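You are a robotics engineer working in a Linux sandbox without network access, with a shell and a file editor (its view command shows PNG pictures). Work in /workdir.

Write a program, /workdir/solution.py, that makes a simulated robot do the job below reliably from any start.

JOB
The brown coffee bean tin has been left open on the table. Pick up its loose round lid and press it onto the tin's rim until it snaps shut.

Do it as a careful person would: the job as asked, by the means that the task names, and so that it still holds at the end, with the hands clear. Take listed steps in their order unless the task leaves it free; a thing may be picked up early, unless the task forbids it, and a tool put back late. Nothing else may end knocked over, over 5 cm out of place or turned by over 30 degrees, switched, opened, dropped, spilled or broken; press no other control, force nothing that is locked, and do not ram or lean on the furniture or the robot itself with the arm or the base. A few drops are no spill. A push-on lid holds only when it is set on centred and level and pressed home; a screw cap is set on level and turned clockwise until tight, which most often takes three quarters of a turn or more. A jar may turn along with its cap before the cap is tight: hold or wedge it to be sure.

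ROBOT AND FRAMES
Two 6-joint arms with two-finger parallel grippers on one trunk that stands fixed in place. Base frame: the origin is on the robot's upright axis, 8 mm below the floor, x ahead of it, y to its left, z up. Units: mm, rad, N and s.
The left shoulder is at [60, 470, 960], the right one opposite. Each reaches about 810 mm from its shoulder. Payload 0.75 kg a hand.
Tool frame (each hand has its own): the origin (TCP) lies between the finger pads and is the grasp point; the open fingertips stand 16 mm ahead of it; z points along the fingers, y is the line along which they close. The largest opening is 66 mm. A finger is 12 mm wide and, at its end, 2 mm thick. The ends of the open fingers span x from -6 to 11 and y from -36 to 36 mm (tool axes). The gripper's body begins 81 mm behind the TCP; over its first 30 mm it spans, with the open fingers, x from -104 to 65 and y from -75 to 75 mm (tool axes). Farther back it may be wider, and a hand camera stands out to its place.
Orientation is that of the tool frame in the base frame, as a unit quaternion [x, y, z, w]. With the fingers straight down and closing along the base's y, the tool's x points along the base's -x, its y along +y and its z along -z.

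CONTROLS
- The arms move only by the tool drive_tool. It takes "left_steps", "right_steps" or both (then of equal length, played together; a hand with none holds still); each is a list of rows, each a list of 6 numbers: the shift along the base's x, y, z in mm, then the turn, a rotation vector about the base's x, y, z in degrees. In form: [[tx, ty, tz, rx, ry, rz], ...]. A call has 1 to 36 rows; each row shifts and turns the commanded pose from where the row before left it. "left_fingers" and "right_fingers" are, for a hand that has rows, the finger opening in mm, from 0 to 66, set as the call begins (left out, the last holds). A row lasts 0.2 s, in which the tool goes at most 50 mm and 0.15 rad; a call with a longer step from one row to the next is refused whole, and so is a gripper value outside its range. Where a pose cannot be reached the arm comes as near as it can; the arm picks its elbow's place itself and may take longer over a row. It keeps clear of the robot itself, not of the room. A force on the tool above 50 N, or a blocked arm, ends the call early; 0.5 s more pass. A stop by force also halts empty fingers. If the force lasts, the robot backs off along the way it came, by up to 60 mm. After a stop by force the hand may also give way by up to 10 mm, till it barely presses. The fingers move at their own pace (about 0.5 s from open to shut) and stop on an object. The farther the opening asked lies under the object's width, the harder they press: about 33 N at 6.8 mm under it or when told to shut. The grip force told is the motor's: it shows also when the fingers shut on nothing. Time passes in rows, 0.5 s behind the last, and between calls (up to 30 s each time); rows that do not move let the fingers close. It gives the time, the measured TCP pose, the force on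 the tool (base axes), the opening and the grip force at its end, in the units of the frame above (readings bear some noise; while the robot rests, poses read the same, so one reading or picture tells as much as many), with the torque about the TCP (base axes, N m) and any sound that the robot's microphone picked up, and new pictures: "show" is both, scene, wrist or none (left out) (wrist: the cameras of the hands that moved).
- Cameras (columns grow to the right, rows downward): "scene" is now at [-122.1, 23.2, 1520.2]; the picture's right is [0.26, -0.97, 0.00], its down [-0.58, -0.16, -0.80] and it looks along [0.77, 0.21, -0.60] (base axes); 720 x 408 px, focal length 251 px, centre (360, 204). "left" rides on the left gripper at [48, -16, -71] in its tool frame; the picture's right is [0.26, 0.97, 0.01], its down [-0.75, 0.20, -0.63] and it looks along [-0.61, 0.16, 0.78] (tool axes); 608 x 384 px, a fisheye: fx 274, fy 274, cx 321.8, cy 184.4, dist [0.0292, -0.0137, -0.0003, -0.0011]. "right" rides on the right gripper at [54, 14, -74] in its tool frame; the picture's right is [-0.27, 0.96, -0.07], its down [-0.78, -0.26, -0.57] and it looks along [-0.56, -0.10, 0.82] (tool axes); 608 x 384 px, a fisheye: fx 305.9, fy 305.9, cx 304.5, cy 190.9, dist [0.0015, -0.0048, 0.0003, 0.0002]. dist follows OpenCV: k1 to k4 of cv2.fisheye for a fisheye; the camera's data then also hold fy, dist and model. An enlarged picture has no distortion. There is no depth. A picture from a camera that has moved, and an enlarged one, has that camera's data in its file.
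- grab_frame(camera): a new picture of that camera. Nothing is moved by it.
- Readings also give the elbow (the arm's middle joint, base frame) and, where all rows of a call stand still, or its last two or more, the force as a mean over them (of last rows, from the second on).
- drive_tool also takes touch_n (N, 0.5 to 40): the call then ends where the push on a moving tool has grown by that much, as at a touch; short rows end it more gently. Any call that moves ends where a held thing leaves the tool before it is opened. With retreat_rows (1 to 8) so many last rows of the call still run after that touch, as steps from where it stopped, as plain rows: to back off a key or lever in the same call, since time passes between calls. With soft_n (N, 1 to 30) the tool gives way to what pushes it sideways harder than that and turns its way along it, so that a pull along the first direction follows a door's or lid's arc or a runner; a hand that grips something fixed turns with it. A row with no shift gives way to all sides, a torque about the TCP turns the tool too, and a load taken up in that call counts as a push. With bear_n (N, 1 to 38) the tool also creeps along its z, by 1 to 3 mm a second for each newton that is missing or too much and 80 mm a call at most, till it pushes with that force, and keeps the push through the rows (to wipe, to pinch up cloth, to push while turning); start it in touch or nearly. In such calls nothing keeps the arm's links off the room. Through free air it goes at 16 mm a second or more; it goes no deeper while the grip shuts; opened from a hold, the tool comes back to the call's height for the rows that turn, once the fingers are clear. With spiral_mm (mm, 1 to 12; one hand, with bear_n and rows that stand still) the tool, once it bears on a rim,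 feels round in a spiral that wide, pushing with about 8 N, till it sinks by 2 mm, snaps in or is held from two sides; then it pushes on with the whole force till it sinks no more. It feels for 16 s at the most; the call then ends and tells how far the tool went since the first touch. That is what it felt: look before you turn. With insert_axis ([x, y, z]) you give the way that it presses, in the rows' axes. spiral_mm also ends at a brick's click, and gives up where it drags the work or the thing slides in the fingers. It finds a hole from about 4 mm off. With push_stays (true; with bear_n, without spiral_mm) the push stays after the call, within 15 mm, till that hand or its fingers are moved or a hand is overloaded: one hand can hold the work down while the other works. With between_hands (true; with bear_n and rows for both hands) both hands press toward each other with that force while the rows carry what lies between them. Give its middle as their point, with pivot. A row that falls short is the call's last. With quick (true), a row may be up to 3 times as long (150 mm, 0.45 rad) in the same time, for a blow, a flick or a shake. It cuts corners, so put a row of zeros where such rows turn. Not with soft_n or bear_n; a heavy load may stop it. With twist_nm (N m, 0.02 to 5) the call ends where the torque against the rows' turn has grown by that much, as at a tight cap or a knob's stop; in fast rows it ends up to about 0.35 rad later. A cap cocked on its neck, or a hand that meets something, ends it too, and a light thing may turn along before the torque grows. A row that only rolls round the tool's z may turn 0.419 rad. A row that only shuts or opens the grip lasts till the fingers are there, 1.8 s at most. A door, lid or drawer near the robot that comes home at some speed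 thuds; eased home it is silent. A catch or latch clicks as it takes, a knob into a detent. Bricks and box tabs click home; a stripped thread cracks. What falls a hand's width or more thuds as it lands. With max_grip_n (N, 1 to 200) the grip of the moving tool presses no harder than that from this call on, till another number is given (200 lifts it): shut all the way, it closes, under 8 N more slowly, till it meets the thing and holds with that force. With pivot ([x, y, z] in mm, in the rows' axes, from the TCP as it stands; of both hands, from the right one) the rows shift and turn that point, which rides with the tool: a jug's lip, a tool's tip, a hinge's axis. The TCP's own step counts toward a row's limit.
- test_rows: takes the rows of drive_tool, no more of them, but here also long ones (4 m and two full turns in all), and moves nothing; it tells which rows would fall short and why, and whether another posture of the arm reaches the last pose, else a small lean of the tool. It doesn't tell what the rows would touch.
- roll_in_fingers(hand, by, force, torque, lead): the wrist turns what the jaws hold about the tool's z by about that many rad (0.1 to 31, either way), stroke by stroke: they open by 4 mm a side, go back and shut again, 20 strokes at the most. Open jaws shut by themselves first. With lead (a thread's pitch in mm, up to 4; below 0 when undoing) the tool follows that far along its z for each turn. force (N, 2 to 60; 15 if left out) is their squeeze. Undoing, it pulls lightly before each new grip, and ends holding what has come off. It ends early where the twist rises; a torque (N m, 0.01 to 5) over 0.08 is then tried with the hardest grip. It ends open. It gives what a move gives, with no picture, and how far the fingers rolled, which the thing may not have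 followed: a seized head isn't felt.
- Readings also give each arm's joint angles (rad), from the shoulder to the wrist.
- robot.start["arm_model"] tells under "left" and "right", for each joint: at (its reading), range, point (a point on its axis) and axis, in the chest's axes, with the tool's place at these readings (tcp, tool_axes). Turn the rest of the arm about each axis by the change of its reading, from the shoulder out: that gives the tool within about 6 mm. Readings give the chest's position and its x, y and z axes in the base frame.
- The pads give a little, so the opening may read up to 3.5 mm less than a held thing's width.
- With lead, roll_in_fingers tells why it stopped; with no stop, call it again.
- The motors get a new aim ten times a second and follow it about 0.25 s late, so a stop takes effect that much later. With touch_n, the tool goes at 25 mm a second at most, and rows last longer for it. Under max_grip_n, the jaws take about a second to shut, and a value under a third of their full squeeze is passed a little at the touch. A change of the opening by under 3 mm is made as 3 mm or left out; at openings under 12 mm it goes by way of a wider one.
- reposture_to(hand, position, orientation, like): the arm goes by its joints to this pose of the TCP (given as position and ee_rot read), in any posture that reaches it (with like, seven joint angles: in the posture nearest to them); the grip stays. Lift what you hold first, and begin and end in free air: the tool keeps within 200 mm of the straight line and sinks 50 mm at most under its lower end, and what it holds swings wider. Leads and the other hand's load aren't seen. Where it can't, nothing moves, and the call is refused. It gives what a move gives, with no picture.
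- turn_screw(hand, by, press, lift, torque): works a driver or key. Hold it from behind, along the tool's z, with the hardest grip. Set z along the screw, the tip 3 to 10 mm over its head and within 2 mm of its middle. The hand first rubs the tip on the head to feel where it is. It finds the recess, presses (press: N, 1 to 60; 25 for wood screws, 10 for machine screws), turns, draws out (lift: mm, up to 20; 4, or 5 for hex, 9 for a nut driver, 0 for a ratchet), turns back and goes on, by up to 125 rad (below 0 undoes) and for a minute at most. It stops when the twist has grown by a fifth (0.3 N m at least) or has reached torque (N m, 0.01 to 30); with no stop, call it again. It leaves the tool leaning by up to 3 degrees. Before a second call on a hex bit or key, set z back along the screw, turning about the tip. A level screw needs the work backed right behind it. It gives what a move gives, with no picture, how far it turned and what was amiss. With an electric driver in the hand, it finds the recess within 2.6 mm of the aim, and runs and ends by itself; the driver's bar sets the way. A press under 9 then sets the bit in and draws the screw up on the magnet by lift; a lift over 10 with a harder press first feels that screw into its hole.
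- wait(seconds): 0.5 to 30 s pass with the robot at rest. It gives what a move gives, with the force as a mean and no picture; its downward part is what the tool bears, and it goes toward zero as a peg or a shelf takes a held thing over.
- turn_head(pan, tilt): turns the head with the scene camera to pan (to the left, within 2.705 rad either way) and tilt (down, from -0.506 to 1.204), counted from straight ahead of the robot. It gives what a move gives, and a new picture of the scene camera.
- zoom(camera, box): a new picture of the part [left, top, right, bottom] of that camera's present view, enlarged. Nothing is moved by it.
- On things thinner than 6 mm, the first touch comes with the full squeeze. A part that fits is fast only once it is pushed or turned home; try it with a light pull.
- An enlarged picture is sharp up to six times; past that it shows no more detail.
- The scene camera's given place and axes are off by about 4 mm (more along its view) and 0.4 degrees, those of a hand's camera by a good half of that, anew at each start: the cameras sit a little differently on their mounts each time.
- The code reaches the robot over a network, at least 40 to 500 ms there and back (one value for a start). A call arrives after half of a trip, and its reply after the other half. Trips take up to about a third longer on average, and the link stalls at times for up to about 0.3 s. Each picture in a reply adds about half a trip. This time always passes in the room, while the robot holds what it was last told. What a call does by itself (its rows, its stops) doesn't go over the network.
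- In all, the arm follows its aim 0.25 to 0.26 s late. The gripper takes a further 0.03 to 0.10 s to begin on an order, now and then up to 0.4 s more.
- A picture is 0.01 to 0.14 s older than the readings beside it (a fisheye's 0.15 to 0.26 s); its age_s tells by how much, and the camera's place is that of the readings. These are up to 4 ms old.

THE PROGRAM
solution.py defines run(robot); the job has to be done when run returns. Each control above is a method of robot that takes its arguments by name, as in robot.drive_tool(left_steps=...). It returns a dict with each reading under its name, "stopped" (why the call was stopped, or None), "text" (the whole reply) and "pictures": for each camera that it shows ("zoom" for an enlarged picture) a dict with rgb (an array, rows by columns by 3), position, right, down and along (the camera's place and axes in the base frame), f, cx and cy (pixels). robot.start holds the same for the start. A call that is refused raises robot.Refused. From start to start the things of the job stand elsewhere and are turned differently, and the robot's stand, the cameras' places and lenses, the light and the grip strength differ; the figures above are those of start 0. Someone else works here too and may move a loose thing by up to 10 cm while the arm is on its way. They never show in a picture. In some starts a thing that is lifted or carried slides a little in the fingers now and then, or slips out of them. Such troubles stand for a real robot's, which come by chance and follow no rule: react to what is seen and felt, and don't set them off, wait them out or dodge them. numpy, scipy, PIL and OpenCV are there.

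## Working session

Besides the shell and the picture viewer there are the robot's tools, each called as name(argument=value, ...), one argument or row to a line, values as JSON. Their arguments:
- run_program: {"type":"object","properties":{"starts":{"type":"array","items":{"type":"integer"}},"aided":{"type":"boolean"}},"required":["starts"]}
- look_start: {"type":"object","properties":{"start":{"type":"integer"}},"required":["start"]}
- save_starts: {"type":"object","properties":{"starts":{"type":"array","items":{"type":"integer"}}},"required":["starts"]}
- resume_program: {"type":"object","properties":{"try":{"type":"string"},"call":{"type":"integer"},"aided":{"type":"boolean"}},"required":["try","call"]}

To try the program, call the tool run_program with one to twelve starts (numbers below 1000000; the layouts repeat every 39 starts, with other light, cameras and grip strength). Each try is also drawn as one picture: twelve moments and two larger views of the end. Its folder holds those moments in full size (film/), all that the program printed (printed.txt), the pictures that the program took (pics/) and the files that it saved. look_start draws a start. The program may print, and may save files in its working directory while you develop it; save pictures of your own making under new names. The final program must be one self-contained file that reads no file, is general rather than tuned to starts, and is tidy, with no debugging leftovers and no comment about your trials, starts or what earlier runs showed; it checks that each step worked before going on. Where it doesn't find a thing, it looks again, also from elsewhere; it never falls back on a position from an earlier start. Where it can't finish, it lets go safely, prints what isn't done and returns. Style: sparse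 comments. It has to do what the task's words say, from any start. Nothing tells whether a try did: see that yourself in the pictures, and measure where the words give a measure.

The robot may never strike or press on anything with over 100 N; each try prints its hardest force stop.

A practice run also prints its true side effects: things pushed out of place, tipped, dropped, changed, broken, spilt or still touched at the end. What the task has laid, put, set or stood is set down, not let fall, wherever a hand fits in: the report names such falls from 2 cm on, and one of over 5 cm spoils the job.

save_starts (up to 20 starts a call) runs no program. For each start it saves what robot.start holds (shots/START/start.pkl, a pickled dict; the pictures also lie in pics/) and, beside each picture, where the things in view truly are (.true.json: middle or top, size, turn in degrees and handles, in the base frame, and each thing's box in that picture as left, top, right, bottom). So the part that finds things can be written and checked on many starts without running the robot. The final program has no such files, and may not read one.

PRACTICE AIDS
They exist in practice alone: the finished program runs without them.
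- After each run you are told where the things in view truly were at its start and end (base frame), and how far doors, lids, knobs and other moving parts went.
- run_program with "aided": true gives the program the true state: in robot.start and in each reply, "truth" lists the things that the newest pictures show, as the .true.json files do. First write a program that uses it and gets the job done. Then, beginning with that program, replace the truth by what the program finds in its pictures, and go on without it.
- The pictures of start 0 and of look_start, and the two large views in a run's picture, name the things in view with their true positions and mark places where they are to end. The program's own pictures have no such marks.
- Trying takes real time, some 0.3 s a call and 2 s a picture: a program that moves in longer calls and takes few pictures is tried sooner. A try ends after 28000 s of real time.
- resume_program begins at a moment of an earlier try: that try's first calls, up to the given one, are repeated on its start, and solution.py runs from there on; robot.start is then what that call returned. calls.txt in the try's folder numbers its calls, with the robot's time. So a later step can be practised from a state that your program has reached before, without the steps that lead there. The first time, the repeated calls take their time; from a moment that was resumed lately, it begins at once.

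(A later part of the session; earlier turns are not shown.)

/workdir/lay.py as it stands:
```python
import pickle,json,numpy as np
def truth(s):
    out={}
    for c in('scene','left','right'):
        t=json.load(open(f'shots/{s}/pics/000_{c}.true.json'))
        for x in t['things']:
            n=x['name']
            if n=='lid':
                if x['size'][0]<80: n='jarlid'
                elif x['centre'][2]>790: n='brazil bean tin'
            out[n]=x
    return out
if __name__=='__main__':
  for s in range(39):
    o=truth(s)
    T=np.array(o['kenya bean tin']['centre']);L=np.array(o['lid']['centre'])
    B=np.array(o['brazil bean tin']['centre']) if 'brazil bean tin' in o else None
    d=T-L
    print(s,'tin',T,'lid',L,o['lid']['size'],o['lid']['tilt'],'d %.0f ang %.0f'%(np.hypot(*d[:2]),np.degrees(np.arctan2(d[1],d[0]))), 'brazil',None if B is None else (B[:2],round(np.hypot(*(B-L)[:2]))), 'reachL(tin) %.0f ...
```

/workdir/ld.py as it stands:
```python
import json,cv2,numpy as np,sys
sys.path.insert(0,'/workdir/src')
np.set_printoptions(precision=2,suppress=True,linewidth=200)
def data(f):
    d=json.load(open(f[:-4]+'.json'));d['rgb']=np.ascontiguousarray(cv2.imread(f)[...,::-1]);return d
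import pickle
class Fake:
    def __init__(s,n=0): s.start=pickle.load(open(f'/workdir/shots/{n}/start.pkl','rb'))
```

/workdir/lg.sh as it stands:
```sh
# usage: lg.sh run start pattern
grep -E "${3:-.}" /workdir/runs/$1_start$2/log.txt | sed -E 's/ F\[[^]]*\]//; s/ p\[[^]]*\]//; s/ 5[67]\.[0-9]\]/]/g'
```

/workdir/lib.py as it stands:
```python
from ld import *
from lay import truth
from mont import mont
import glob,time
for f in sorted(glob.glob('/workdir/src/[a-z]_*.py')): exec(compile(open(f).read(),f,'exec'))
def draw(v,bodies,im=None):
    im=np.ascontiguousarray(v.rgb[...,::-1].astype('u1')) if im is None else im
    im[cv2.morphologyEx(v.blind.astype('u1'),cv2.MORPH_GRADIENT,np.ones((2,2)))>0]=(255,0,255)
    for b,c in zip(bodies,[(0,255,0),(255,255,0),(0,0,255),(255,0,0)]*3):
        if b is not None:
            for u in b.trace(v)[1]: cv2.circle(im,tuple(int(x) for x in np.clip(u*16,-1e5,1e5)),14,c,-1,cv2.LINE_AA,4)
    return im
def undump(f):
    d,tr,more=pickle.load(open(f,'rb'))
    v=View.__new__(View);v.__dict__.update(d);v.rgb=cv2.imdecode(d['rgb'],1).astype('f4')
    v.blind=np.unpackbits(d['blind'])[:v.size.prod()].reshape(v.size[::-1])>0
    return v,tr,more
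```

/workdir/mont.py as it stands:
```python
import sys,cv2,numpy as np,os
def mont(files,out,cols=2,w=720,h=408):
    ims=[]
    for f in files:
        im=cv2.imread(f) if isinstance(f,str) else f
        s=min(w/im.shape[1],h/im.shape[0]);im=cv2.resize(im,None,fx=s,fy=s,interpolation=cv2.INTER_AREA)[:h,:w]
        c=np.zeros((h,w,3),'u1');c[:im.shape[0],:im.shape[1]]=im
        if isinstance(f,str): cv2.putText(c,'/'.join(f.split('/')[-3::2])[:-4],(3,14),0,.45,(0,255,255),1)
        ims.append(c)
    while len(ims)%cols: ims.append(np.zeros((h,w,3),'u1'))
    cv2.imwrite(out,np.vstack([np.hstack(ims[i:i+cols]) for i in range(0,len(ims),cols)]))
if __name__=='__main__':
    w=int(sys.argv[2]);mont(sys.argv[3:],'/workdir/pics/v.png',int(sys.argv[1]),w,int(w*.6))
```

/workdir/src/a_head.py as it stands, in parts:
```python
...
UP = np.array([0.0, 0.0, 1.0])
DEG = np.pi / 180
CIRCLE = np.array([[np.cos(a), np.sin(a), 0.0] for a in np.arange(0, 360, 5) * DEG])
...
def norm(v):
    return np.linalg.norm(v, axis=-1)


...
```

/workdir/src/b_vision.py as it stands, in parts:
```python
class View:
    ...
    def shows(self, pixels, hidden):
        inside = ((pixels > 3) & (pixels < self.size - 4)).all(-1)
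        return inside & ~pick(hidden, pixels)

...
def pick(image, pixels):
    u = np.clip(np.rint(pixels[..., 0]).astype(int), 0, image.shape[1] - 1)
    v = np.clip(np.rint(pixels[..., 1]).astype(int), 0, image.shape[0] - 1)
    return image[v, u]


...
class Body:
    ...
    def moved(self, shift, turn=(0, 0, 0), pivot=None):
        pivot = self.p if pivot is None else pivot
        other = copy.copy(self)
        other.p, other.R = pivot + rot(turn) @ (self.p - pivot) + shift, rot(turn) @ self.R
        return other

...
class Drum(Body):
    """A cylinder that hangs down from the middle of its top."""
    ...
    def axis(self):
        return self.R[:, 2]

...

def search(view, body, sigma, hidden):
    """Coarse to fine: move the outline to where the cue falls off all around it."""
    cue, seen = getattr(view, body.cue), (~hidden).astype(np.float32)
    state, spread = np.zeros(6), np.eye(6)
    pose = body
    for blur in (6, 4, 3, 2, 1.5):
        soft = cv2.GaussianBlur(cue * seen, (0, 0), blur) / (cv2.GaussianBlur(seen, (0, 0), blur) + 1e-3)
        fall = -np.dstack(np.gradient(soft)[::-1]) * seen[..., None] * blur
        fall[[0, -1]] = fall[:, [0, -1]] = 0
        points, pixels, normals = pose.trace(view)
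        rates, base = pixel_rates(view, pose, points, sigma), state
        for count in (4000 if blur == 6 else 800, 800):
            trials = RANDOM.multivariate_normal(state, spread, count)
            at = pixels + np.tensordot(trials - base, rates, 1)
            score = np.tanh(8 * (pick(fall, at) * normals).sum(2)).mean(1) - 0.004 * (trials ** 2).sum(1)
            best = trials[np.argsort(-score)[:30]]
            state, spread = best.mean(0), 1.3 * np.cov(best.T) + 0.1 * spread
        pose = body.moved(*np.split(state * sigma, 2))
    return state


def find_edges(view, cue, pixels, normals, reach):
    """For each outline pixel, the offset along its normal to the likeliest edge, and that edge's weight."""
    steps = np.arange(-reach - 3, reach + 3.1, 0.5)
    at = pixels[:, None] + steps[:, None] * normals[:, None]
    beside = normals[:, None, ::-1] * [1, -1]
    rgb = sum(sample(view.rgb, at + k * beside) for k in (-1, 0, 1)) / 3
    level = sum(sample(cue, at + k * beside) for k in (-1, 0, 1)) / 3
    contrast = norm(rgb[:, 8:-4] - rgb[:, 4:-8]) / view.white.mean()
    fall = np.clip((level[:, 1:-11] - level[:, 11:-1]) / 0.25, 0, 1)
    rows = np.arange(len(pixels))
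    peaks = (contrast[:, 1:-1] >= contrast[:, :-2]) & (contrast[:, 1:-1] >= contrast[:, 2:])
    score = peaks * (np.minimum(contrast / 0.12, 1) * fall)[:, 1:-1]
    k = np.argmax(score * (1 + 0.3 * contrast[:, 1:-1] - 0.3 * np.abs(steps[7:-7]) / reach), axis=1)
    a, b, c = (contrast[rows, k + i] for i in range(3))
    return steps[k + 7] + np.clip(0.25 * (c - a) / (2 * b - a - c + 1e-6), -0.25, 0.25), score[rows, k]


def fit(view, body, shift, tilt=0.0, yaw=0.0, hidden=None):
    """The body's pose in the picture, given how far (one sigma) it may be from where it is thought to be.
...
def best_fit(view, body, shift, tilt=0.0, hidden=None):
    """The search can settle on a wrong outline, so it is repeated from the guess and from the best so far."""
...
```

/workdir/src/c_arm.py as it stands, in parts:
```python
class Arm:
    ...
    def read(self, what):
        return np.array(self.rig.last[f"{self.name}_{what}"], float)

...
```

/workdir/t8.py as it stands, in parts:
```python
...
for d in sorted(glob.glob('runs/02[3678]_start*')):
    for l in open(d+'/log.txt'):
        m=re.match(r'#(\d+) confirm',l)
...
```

```bash
cd /workdir && cat > rel.py <<'EOF'
import sys,re,glob
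# usage: rel.py run pattern [starts]
run,pat=sys.argv[1:3]
for d in sorted(glob.glob(f'/workdir/runs/{run}_start*'),key=lambda d:int(d.split('start')[1])):
    s=d.split('start')[1]
    if sys.argv[3:] and s not in sys.argv[3:]: continue
    print('==',s)
    for l in open(d+'/log.txt'):
        if not re.search(r'^#\d+ ('+pat+')',l): continue
        l=re.sub(r' F\[[^]]*\]| p\[[^]]*\]','',l.strip());l=re.sub(r' 5[67]\.\d\] (\d\.\d\d)',r'] \1',l)
        m=re.search(r'lid\[(.*?)\]/(\d+) tin\[(.*?)\]/(\d+)',l)
        if m:
            a,b=eval(m[1]),eval(m[3])
            if abs(a[0]-b[0])+abs(a[1]-b[1])<80: l=l[:m.start()]+'d%s/%s t%s/%s'%([x-y for x,y in zip(a,b)],m[2],list(b[:2]),m[4])
        print(l.replace(', ',' ')[:200])
EOF
python3 rel.py 029 'sight.*\| tin|head|aim|over|in |ease|open|pushed|SETBACK|shove|straighten|pressed'
```

```text
== 2
#38 sight r err[-1.7 0.6 -2.1] w10.9 | tin 14 [2.8 -0.7 -6.8] [1.5 1.1] 0.86 0.85 || d[4 -20 134]/6 t[504 -212]/0
#40 sight r err[-0.9 0.4 0.3] w10.9 | tin 4 [-2.4 -2.4 4.0] [-0.8 -0.7] 0.90 0.63 || d[13 -21 103]/6 t[504 -212]/0
#42 head r err[-0.4 -1.2 -0.7] w10.9 | [-0.8 8.3 -0.3] [0.2 1.1 0.2] 0.97 0.49 || d[-15 1 79]/7 t[504 -212]/0
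#42 aim r err[-0.4 -1.2 -0.7] w10.9 | [-16.4 -6.9 22.3] [-17.9 1.5 22.8] [-20.1 6.0 45.5] [-14.6 5.4 52.2] 6.90 || d[-15 1 79]/7 t[504 -212]/0
#43 over r err[-0.7 0.3 0.2] w10.9 | -9.00 [8.3 5.6 0.0] || d[-10 -7 64]/7 t[504 -212]/0
#44 in r err[-0.4 -0.2 -0.2] w10.9 |  || d[-6 -5 64]/7 t[507 -211]/0
#46 open r err[0.8 0.1 0.6] w39.9 |  || d[-6 -5 61]/10 t[507 -211]/0
#52 pushed r err[0.5 -0.1 -0.2] w0.0 | 3 [-6.6 -8.5 0.0] || d[0 0 57]/1 t[508 -208]/0
#68 pressed r err[-0.8 1.8 0.0] w0.0 | 12 [-0.8 1.8 2.6] || d[0 0 55]/0 t[510 -208]/0
== 3
#24 SETBACK the lid is not where it was || lid[498 -33 726]/0 tin[474 -205 778]/0
#33 shove r err[1.8 -0.4 0.7] w0.0 |  || lid[498 -33 726]/0 tin[474 -205 778]/0
#47 shove r err[0.1 -1.4 -1.2] w0.0 |  || lid[466 10 726]/0 tin[474 -205 778]/0
#69 sight r err[0.7 -0.2 -1.3] w11.0 | tin 14 [0.9 3.5 2.4] [1.7 0.2] 0.82 0.88 || d[12 -25 130]/3 t[474 -205]/0
#71 sight r err[-1.9 0.6 -1.2] w10.9 | tin 4 [-1.3 -0.5 2.0] [0.7 0.4] 0.85 0.71 || d[16 -24 107]/12 t[474 -205]/0
#73 head r err[-0.1 0.7 -1.4] w10.9 | [9.4 6.0 0.1] [-1.8 -2.5 -0.6] 0.98 0.56 || d[-10 2 83]/12 t[474 -205]/0
#73 aim r err[-0.1 0.7 -1.4] w10.9 | [-15.9 -5.6 21.6] [-9.8 1.8 25.5] [-20.1 6.0 45.5] [-22.1 8.4 55.1] 1.74 || d[-10 2 83]/12 t[474 -205]/0
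#74 over r err[-0.3 1.0 -0.2] w10.9 | -9.00 [8.7 4.9 0.0] || d[-10 -3 68]/12 t[474 -205]/0
#75 in r err[-0.7 0.6 2.3] w10.9 |  || d[-4 0 71]/12 t[474 -205]/0
#77 open r err[0.0 -0.6 0.4] w40.0 |  || d[-4 -1 60]/8 t[475 -203]/0
#83 pushed r err[0.2 1.3 2.5] w0.0 | 3 [-5.5 -3.4 0.0] || d[0 1 57]/2 t[481 -200]/0
#99 pressed r err[0.9 -0.1 0.1] w0.0 | 15 [0.9 -0.1 1.8] || d[0 0 55]/0 t[482 -199]/0
== 4
#38 sight r err[-2.2 0.9 -1.5] w10.7 | tin 14 [8.9 -9.5 -17.5] [-4.3 -4.0] 0.63 0.76 || d[8 -3 132]/7 t[442 -218]/0
#40 sight r err[-0.9 -0.1 0.7] w10.7 | tin 14 [6.0 -18.8 -11.6] [-4.2 -3.9] 0.59 0.94 || d[4 -23 151]/7 t[442 -218]/0
#42 sight r err[-0.2 0.3 3.0] w10.7 | tin 14 [8.1 -17.0 -11.7] [-1.5 -0.1] 0.69 0.85 || d[19 -26 163]/7 t[442 -218]/0
#44 sight r err[-1.0 -0.3 -0.9] w10.7 | tin 4 [-3.2 8.7 -4.4] [-3.6 -10.0] 0.45 0.85 || d[23 -22 99]/7 t[442 -218]/0
#46 sight r err[0.7 -0.3 -0.5] w10.7 | tin 4 [-7.3 -4.0 5.5] [-0.3 0.4] 0.78 0.82 || d[19 -40 112]/7 t[442 -218]/0
#48 head r err[-1.3 -0.5 -0.5] w10.7 | [2.4 2.1 -0.1] [1.6 1.1 0.2] 1.00 0.44 || d[-14 -6 81]/7 t[442 -218]/0
#48 aim r err[-1.3 -0.5 -0.5] w10.7 | [-15.5 -9.7 22.3] [-12.5 -8.1 21.2] [-20.1 6.0 45.5] [-22.6 4.6 47.9] 7.17 || d[-14 -6 81]/7 t[442 -218]/0
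#49 over r err[-0.6 0.1 1.2] w10.7 | -9.00 [8.3 5.6 0.0] || d[-14 -6 68]/8 t[442 -218]/0
#50 in r err[-0.5 -0.5 1.1] w10.7 |  || d[-12 -5 68]/8 t[446 -216]/0
#52 open r err[0.2 0.7 0.9] w40.0 |  || d[-13 -5 61]/13 t[446 -216]/0
#58 pushed r err[-0.8 -0.2 -0.0] w0.0 | 3 [-14.7 -9.6 0.0] || d[1 0 57]/0 t[448 -214]/0
#77 pressed r err[0.6 -0.7 0.2] w0.0 | 22 [0.6 -0.7 2.5] || d[0 0 55]/0 t[450 -213]/0
== 5
#38 sight r err[1.7 -0.3 3.8] w10.9 | tin 14 [1.4 0.7 -1.3] [-0.8 0.9] 0.76 0.79 || d[-5 -30 137]/4 t[558 -135]/0
#40 sight r err[-0.6 -0.6 -2.3] w10.9 | tin 4 [-2.6 -2.6 1.9] [0.0 -1.0] 0.91 0.51 || d[-4 -32 103]/10 t[558 -135]/0
#42 head r err[-1.2 2.0 -0.2] w10.9 | [-0.1 3.5 -0.0] [-0.7 -0.8 -0.2] 0.95 0.54 || d[-18 11 81]/10 t[558 -135]/0
#42 aim r err[-1.2 2.0 -0.2] w10.9 | [-17.4 6.7 22.3] [-18.2 10.4 23.0] [-24.1 6.0 43.0] [-20.6 6.5 44.4] 11.47 || d[-18 11 81]/10 t[558 -135]/0
#43 over r err[0.3 0.9 2.2] w10.9 | -9.00 [9.9 -1.3 0.0] || d[-16 4 68]/11 t[559 -135]/0
#44 in r err[-0.2 1.3 2.3] w10.9 |  || d[-12 3 68]/11 t[561 -134]/0
#46 open r err[0.5 -0.9 -1.4] w39.9 |  || d[-11 3 61]/11 t[561 -134]/0
#52 pushed r err[-0.1 0.1 1.2] w0.0 | 3 [-10.4 4.2 0.0] || d[0 0 56]/0 t[565 -136]/0
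#67 pressed r err[0.3 -0.1 0.0] w0.0 | 12 [0.3 -0.1 2.7] || d[0 0 55]/0 t[566 -136]/0
== 10
#38 sight r err[0.0 0.5 0.3] w11.3 | tin 14 [-1.1 -0.4 -2.1] [1.1 0.7] 0.75 0.84 || d[-9 -8 135]/4 t[556 -215]/0
#40 sight r err[-0.6 -0.3 -0.8] w11.3 | tin 4 [-4.6 -1.2 2.6] [-0.7 -0.1] 0.88 0.68 || d[-8 -14 106]/10 t[556 -215]/0
#42 head r err[1.0 -0.9 -0.0] w11.3 | [2.2 2.2 -0.3] [-1.4 -0.1 -0.2] 0.98 0.62 || d[-13 1 83]/10 t[556 -215]/0
#42 aim r err[1.0 -0.9 -0.0] w11.3 | [-14.2 -0.7 23.8] [-13.4 2.0 25.0] [-6.7 6.0 51.7] [-4.2 7.0 53.3] 7.83 || d[-13 1 83]/10 t[556 -215]/0
#43 over r err[0.7 -1.6 -0.5] w11.3 | -9.00 [10.0 0.9 0.0] || d[-12 -4 67]/10 t[556 -215]/0
#44 in r err[0.2 -1.3 -1.0] w11.3 |  || d[-6 -3 67]/11 t[556 -215]/0
#46 open r err[1.3 0.9 1.1] w40.2 |  || d[-6 -2 60]/9 t[558 -214]/0
#52 pushed r err[0.2 0.3 1.4] w0.0 | 3 [-5.6 -3.9 0.0] || d[0 1 57]/1 t[561 -213]/0
#69 pressed r err[0.5 0.2 0.1] w0.0 | 18 [0.5 0.2 2.1] || d[0 0 55]/0 t[562 -211]/0
== 11
#37 sight r err[-1.6 -1.0 2.3] w10.9 | tin 14 [-3.6 -0.3 -1.0] [1.0 0.0] 0.88 0.92 || d[-12 -18 137]/4 t[542 -214]/0
#39 sight r err[-1.2 -1.7 -1.3] w10.9 | tin 4 [-2.4 0.5 3.7] [-0.6 -0.1] 0.90 0.81 || d[-13 -24 104]/9 t[542 -214]/0
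#41 head r err[1.2 -1.7 0.3] w10.9 | [4.9 1.9 -0.1] [-1.4 0.3 -0.2] 0.98 0.60 || d[-11 7 84]/11 t[542 -214]/0
#41 aim r err[1.2 -1.7 0.3] w10.9 | [-14.2 5.7 23.8] [-10.9 8.1 25.5] [-15.8 6.0 47.6] [-13.7 7.0 51.3] 8.29 || d[-11 7 84]/11 t[542 -214]/0
#42 over r err[-0.7 -0.7 -1.1] w10.9 | -9.00 [9.4 -3.3 0.0] || d[-14 3 66]/11 t[542 -214]/0
#43 in r err[-0.8 0.7 -3.1] w10.9 |  || d[-9 2 65]/10 t[544 -214]/0
#45 open r err[1.9 0.8 2.2] w40.2 |  || d[-8 3 61]/10 t[544 -214]/0
#51 pushed r err[1.5 1.6 2.1] w0.0 | 3 [-10.5 3.8 0.0] || d[0 0 57]/1 t[550 -216]/0
#67 pressed r err[-1.0 0.2 0.1] w0.0 | 15 [-1.0 0.2 2.5] || d[0 0 55]/0 t[550 -215]/0
```

```bash
cd /workdir && cat > t8.py <<'EOF'
from lib import *
ims=[]
for n in (38,44,46):
    v,tr,(g,r)=undump('runs/029_start4/tin%03d.pkl'%n)
    ims+=[draw(v,[Drum(r[0],42,116,r[1]),Drum(g[0],42,116,g[1])])[:, :400],cv2.cvtColor((v.brown*210).astype('u1'),cv2.COLOR_GRAY2BGR)[:,:400]]
mont(ims[::2]+ims[1::2],'pics/v.png',3,640,614)
EOF
python3 t8.py; sh lg.sh 029 4 'sight|near' | cut -c1-170
```

```text
#10 sight r err[-1.6 1.5 0.9] w0.0 | lid 14 [-12.4 -1.2 7.8] [2.1 -6.6] 0.93 0.84 || lid[433, -19, 725]/0 tin[442, -218, 777]/0
#12 sight r err[-1.2 -0.9 -1.8] w0.0 | lid 4 [-1.0 -1.4 0.5] [-2.9 -2.0] 0.91 0.70 || lid[433, -19, 725]/0 tin[442, -218, 777]/0
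#20 sight r err[0.5 0.3 1.4] w0.0 | lid 6 [10.7 -1.6 1.6] [-1.8 -1.3] 0.92 0.76 || lid[391, 1, 725]/0 tin[442, -218, 777]/0
#28 sight r err[-1.2 -2.3 -2.2] w31.8 | lid 14 [13.4 -28.1 10.8] [1.2 -3.5] 0.98 0.66 || lid[391, 1, 725]/0 tin[442, -218, 777]/0
#30 sight r err[-0.6 -2.8 -1.4] w31.8 | lid 3 [-0.2 0.1 -0.2] [0.1 -0.5] 0.95 0.82 || lid[391, 1, 725]/0 tin[442, -218, 777]/0
#30 near r err[-0.6 -2.7 -1.4] w31.8 | 24.00 54.00 [-2.5 -3.4 2.2] [0.6 1.0 -2.5 -5.9 3.7 -1.5] || lid[391, 1, 725]/0 tin[442, -218, 777]/0
#38 sight r err[-2.2 0.9 -1.5] w10.7 | tin 14 [8.9 -9.5 -17.5] [-4.3 -4.0] 0.63 0.76 || lid[450, -221, 909]/7 tin[442, -218, 777]/0
#40 sight r err[-0.9 -0.1 0.7] w10.7 | tin 14 [6.0 -18.8 -11.6] [-4.2 -3.9] 0.59 0.94 || lid[446, -241, 928]/7 tin[442, -218, 777]/0
#42 sight r err[-0.2 0.3 3.0] w10.7 | tin 14 [8.1 -17.0 -11.7] [-1.5 -0.1] 0.69 0.85 || lid[461, -244, 940]/7 tin[442, -218, 777]/0
#44 sight r err[-1.0 -0.3 -0.9] w10.7 | tin 4 [-3.2 8.7 -4.4] [-3.6 -10.0] 0.45 0.85 || lid[465, -240, 876]/7 tin[442, -218, 777]/0
#46 sight r err[0.7 -0.3 -0.5] w10.7 | tin 4 [-7.3 -4.0 5.5] [-0.3 0.4] 0.78 0.82 || lid[461, -258, 889]/7 tin[442, -218, 777]/0
#66 sight r err[1.2 -0.4 -1.8] w0.0 | lid 14 [-12.4 1.1 6.7] [1.6 -2.4] 0.99 0.89 || lid[449, -214, 833]/0 tin[449, -214, 777]/0
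#68 sight r err[-0.0 1.6 -1.0] w0.0 | lid 4 [-0.5 -4.4 -0.2] [-0.2 -3.5] 0.98 0.78 || lid[449, -214, 833]/0 tin[449, -214, 777]/0
```

View /workdir/pics/v.png

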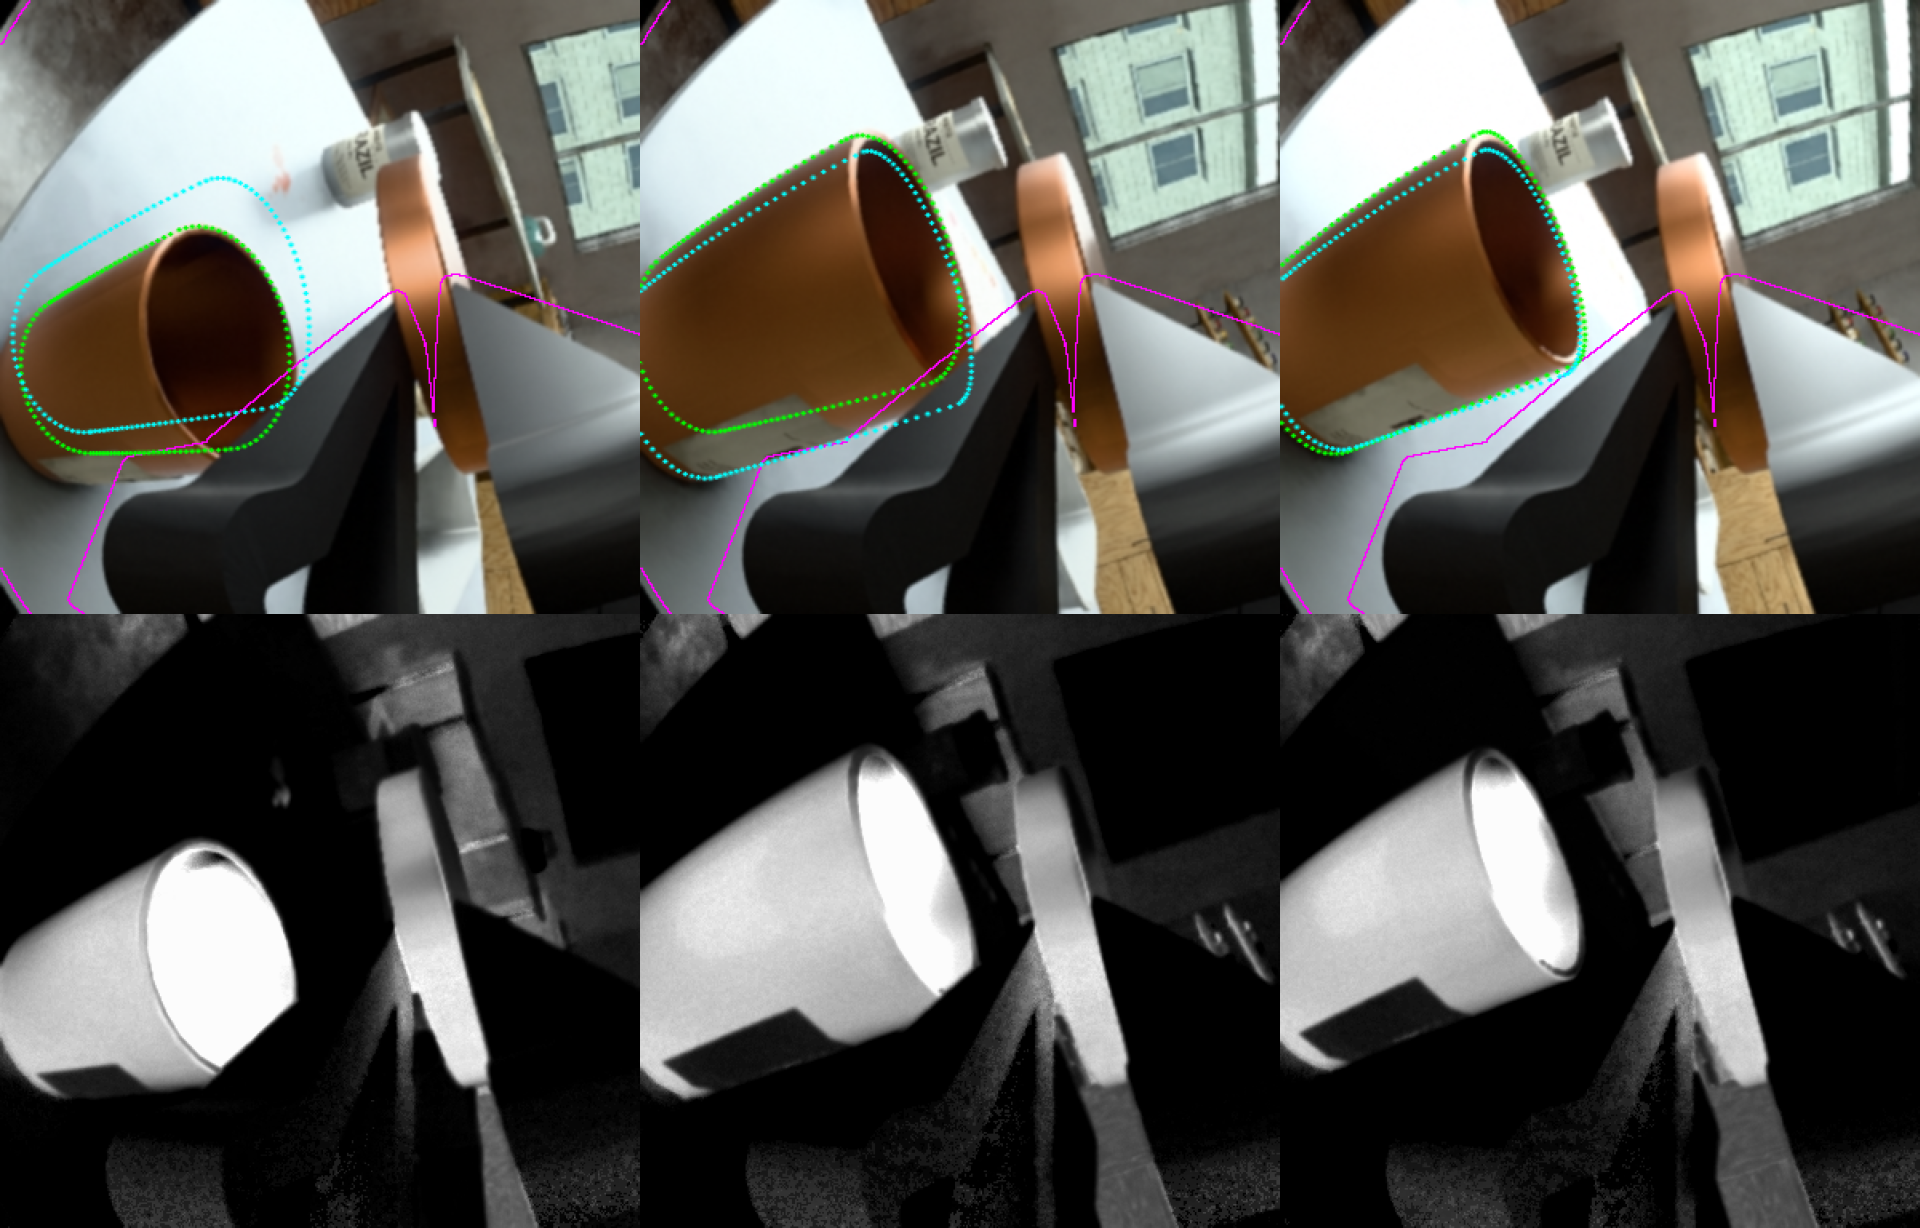

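```bash
cd /workdir && cat > t8.py <<'EOF'
from lib import *
class OpenTin(Drum):
    W=2.5;band=False
    def outline(self, eye):
        points, tangents, inner = super().outline(eye)
        if self.band:
            k=(points[:,2]>-42)|(points[:,2]<-108)|(np.arange(len(points))%3==0)
            points,tangents=points[k],tangents[k]
        mouth = CIRCLE[CIRCLE @ eye > self.radius]
        return (np.vstack([points, mouth * (self.radius - self.W)]), np.vstack([tangents, np.cross(UP, mouth)]),
                np.vstack([0 * points + inner, 0 * mouth]))
class Open2(OpenTin): band=True
rng=np.random.default_rng(1);ims=[]
for f in sorted(glob.glob('runs/029_start*/tin*.pkl')):
    v,tr,(g,r)=undump(f)
    out=[]
    for cls in (Drum,OpenTin,Open2):
        G=cls(g[0],42,116,g[1]);ref=best_fit(v,G,14,3*DEG)
        rs=[fit(v,ref.moved(rng.normal(0,8,3),rng.normal(0,2*DEG,3)*[1,1,0]),14,3*DEG) for _ in range(8)]
        out.append('%s %s %.2f bad%d |'%((ref.p-g[0]).round(1),(ref.axis[:2]/DEG).round(1),ref.support,sum(norm(x.p-ref.p)>2.5 for x in rs)))
    print(f[9:],*out);ims.append(draw(v,[ref])[:,:420])
mont(ims,'pics/v.png',5,400,366)
EOF
time python3 t8.py
```

```text
start10/tin038.pkl [-1.  -0.4 -2.1] [1.1 0.7] 0.74 bad0 | [-2.5 -0.7 -1.7] [0.2 0.5] 0.79 bad0 | [-2.6 -0.7 -1.7] [0.3 0.3] 0.83 bad0 |
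start10/tin040.pkl [-5.  -1.3  2.5] [-0.9 -0.2] 0.85 bad2 | [-4.4 -0.9  2.7] [-0.4  0.2] 0.83 bad0 | [-4.4 -1.   2.6] [-0.5 -0. ] 0.81 bad0 |
start11/tin037.pkl [-3.6 -0.3 -1. ] [1. 0.] 0.87 bad0 | [-4.6  0.3 -0.8] [0.5 0.4] 0.82 bad0 | [-4.5  0.3 -0.9] [0.5 0.4] 0.83 bad0 |
start11/tin039.pkl [-2.5  0.5  3.7] [-0.7 -0.1] 0.88 bad0 | [-2.3  1.   3.8] [-0.5  0.2] 0.83 bad0 | [-2.4  0.8  3.8] [-0.6  0.1] 0.83 bad0 |
start2/tin038.pkl [ 2.7 -0.8 -6.8] [1.4 1.1] 0.87 bad0 | [ 1.5 -0.7 -6.6] [0.7 1.2] 0.85 bad0 | [ 1.5 -0.7 -6.6] [0.7 1.2] 0.87 bad2 |
start2/tin040.pkl [-2.6 -2.7  4. ] [-0.9 -0.8] 0.90 bad8 | [-2.3 -2.2  4. ] [-0.7 -0.6] 0.84 bad0 | [-2.3 -2.2  4. ] [-0.7 -0.5] 0.88 bad0 |
start3/tin069.pkl [1.  3.6 2.4] [1.7 0.2] 0.82 bad0 | [1.  4.  2.3] [1.6 0.5] 0.85 bad0 | [1.  4.  2.3] [1.6 0.5] 0.87 bad0 |
start3/tin071.pkl [-1.4 -0.5  2. ] [0.7 0.4] 0.86 bad0 | [-1.4 -0.6  2. ] [0.7 0.3] 0.82 bad0 | [-1.4 -0.6  2. ] [0.7 0.4] 0.86 bad0 |
start4/tin038.pkl [  9.   -9.4 -17.5] [-4.2 -4. ] 0.62 bad3 | [ 11.6  -5.2 -19.4] [-2.7 -1.7] 0.56 bad0 | [ 10.   -9.9 -15.3] [-2.2 -1.5] 0.52 bad0 |
start4/tin040.pkl [  6.8 -17.2 -11.8] [-3.4 -2. ] 0.55 bad2 | [  4.5 -21.6  -4.8] [-1.1  2.7] 0.90 bad1 | [  4.6 -21.5  -4.9] [-1.   2.7] 0.90 bad0 |
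start4/tin042.pkl [  8.3 -16.9 -11.8] [-1.4 -0.1] 0.67 bad3 | [  8.3 -16.9 -11.7] [-1.4  0. ] 0.68 bad1 | [  8.5 -16.7 -12. ] [-1.5 -0.1] 0.67 bad1 |
start4/tin044.pkl [ 3.3 29.  -5.6] [-1.9 -4.9] 0.47 bad0 | [ 4.6 31.9 -4.8] [-1.  -2.9] 0.42 bad0 | [ 4.4 30.  -4.4] [-0.8 -3.1] 0.40 bad0 |
start4/tin046.pkl [-7.6 -4.8  3.1] [-1.5 -3.5] 0.61 bad2 | [-7.2 -3.8  5.5] [-0.3  0.5] 0.75 bad2 | [-7.2 -3.7  5.5] [-0.3  0.5] 0.75 bad1 |
start5/tin038.pkl [ 1.3  0.7 -1.3] [-0.9  0.9] 0.74 bad0 | [ 1.7  0.8 -1.1] [-0.1  0.9] 0.80 bad0 | [ 1.4  0.7 -0.8] [0.2 0.7] 0.90 bad0 |
start5/tin040.pkl [-3.3 -3.1  1.8] [-0.3 -1.2] 0.89 bad0 | [-1.1 -1.6  2.1] [ 0.9 -0.4] 0.84 bad0 | [-0.8 -1.5  2. ] [ 0.9 -0.3] 0.81 bad0 |
real	0m47.479s
user	1m32.161s
sys	0m1.977s
```

View /workdir/pics/v.png

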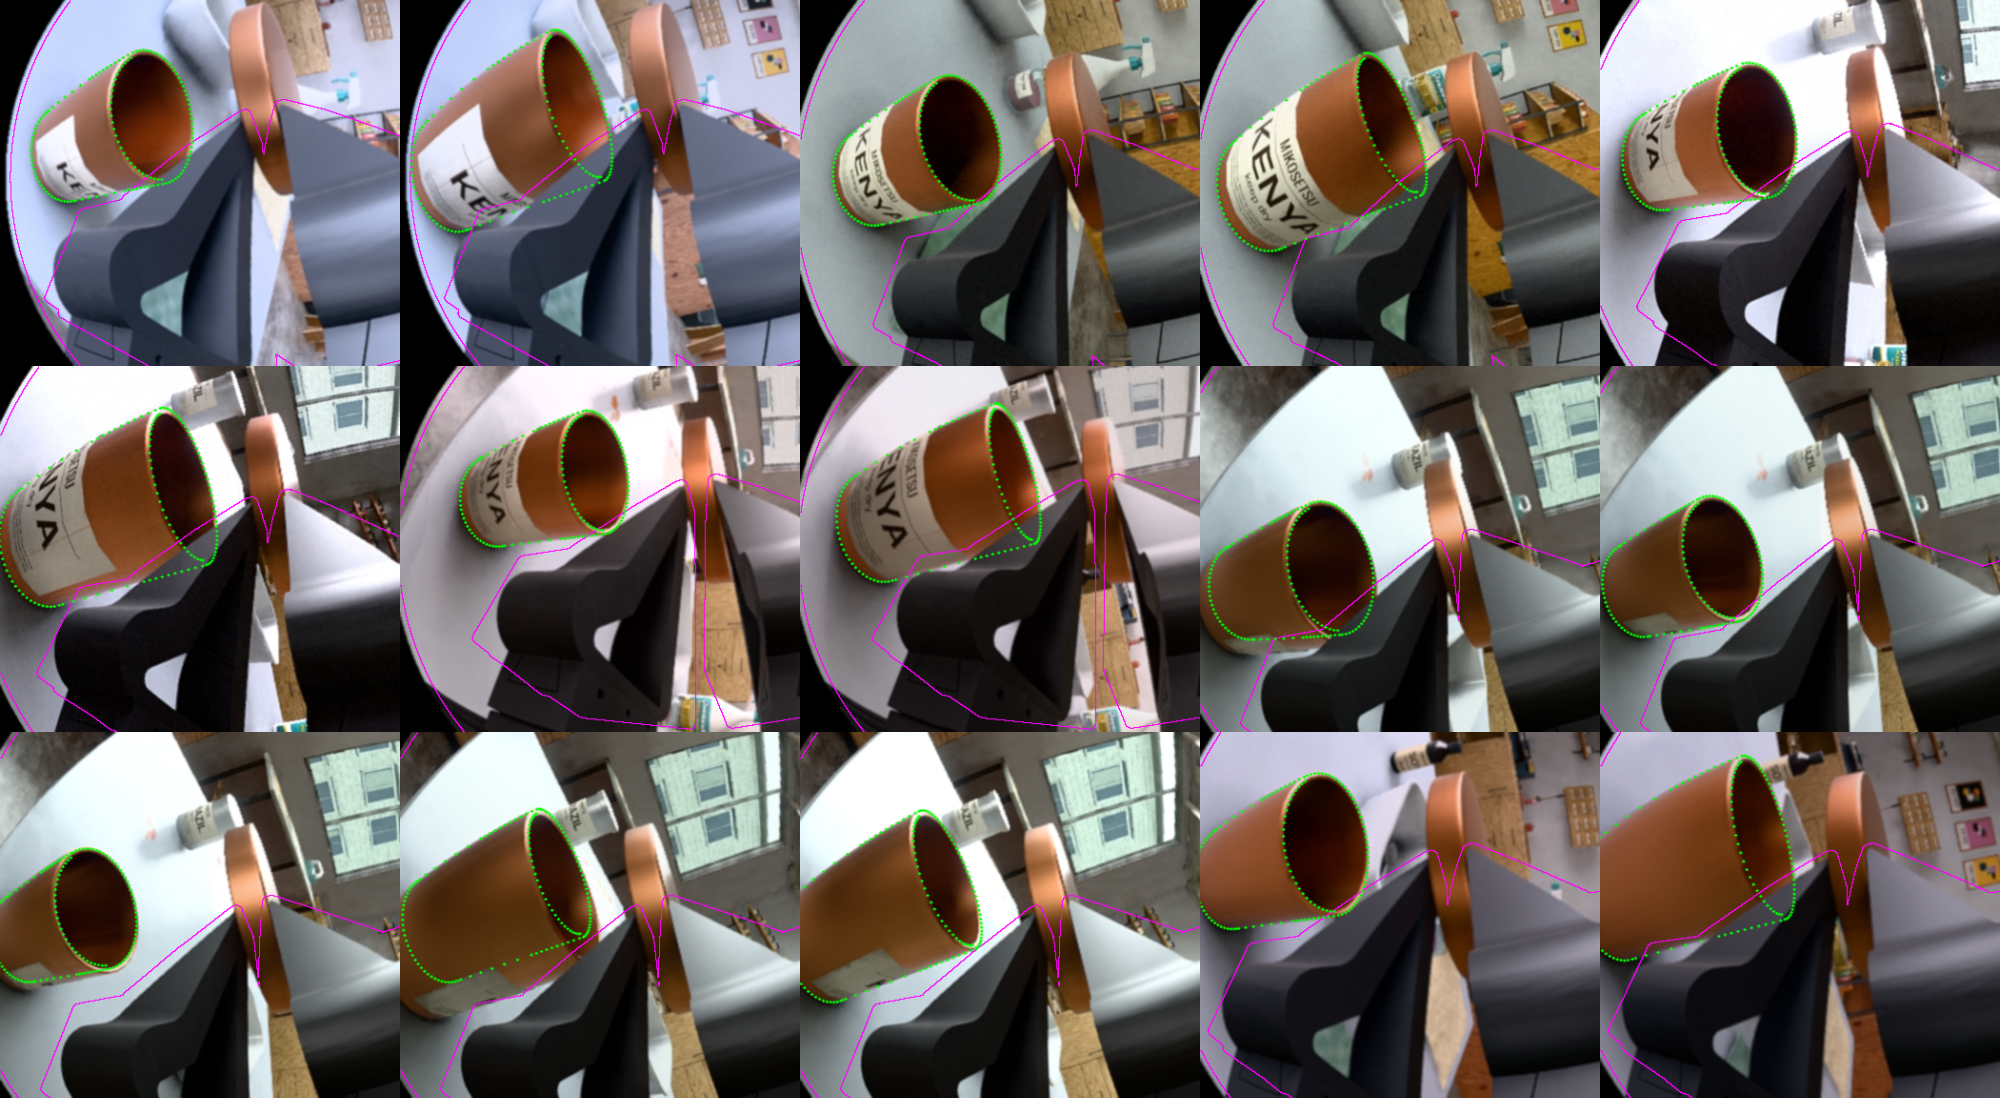

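```bash
cd /workdir && cat > t8.py <<'EOF'
import lib
from lib import *
import inspect
src=open('src/b_vision.py').read();src=src[src.index('def search('):src.index('def find_edges(')]
class OpenTin(Drum):
    def outline(self, eye):
        points, tangents, inner = super().outline(eye)
        mouth = CIRCLE[CIRCLE @ eye > self.radius]
        return (np.vstack([points, mouth * (self.radius - 2.5)]), np.vstack([tangents, np.cross(UP, mouth)]),
                np.vstack([0 * points + inner, 0 * mouth]))
old="np.tanh(8 * (pick(fall, at) * normals).sum(2)).mean(1)"
V={'base':src,
 'bonus':src.replace(old,"("+old[:-8]+"+0.3*~view.shows(at,hidden)).mean(1)"),
 'in.5':src.replace(old,"("+old[:-8]+"-0.5*pick(within,at)).mean(1)").replace("        points, pixels, normals = pose","        within=np.tanh(3*cv2.erode(cue*seen,np.ones((2*int(blur)+1,)*2),borderValue=0))\n        points, pixels, normals = pose"),
}
V['in1']=V['in.5'].replace('-0.5*pick','-1.0*pick')
rng=np.random.default_rng(1);ims=[]
for f in sorted(glob.glob('runs/029_start*/tin*.pkl')):
    v,tr,(g,r)=undump(f)
    out=[];res={}
    for k,s in V.items():
        exec(s,lib.__dict__)
        G=OpenTin(g[0],42,116,g[1])
        res[k]=[fit(v,G.moved(rng.normal(0,6,3),rng.normal(0,2*DEG,3)*[1,1,0]),14,3*DEG) for _ in range(8)]
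    ref=max(sum(res.values(),[]),key=lambda x:x.support)
    print(f[9:],(ref.p-g[0]).round(1),(ref.axis[:2]/DEG).round(1),'%.2f'%ref.support,{k:int(sum(norm(x.p-ref.p)>2.5 for x in r)) for k,r in res.items()})
EOF
time python3 t8.py
```

```text
start10/tin038.pkl [-2.5 -0.7 -1.8] [0.2 0.5] 0.79 {'base': 0, 'bonus': 0, 'in.5': 0, 'in1': 0}
start10/tin040.pkl [-4.5 -0.9  2.7] [-0.4  0.2] 0.84 {'base': 0, 'bonus': 0, 'in.5': 0, 'in1': 0}
start11/tin037.pkl [-4.6  0.3 -0.8] [0.4 0.4] 0.83 {'base': 0, 'bonus': 0, 'in.5': 0, 'in1': 0}
start11/tin039.pkl [-2.4  0.9  3.8] [-0.6  0.1] 0.84 {'base': 0, 'bonus': 0, 'in.5': 0, 'in1': 0}
start2/tin038.pkl [ 1.5 -0.7 -6.6] [0.7 1.2] 0.86 {'base': 2, 'bonus': 0, 'in.5': 0, 'in1': 0}
start2/tin040.pkl [-2.3 -2.2  4. ] [-0.7 -0.5] 0.84 {'base': 0, 'bonus': 0, 'in.5': 0, 'in1': 0}
start3/tin069.pkl [1.  4.  2.3] [1.6 0.5] 0.86 {'base': 0, 'bonus': 0, 'in.5': 0, 'in1': 0}
start3/tin071.pkl [-1.4 -0.6  2. ] [0.7 0.3] 0.82 {'base': 0, 'bonus': 0, 'in.5': 0, 'in1': 0}
start4/tin038.pkl [  3.1 -20.1  -4.3] [-1.3  2.7] 0.90 {'base': 8, 'bonus': 6, 'in.5': 0, 'in1': 0}
start4/tin040.pkl [  4.5 -21.6  -4.8] [-1.1  2.7] 0.89 {'base': 5, 'bonus': 3, 'in.5': 0, 'in1': 0}
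start4/tin042.pkl [  5.1 -22.8  -4.6] [-1.   2.8] 0.93 {'base': 8, 'bonus': 5, 'in.5': 0, 'in1': 0}
start4/tin044.pkl [-7.2 -3.5  6.2] [-0.2  0.1] 0.82 {'base': 8, 'bonus': 7, 'in.5': 4, 'in1': 0}
start4/tin046.pkl [-7.2 -3.8  5.5] [-0.3  0.5] 0.76 {'base': 4, 'bonus': 1, 'in.5': 0, 'in1': 0}
start5/tin038.pkl [ 1.9  0.8 -1.2] [-0.1  0.9] 0.82 {'base': 0, 'bonus': 0, 'in.5': 0, 'in1': 0}
start5/tin040.pkl [-1.  -1.5  2.1] [ 0.9 -0.4] 0.85 {'base': 0, 'bonus': 0, 'in.5': 0, 'in1': 0}
real	0m54.708s
user	1m46.698s
sys	0m1.839s
```

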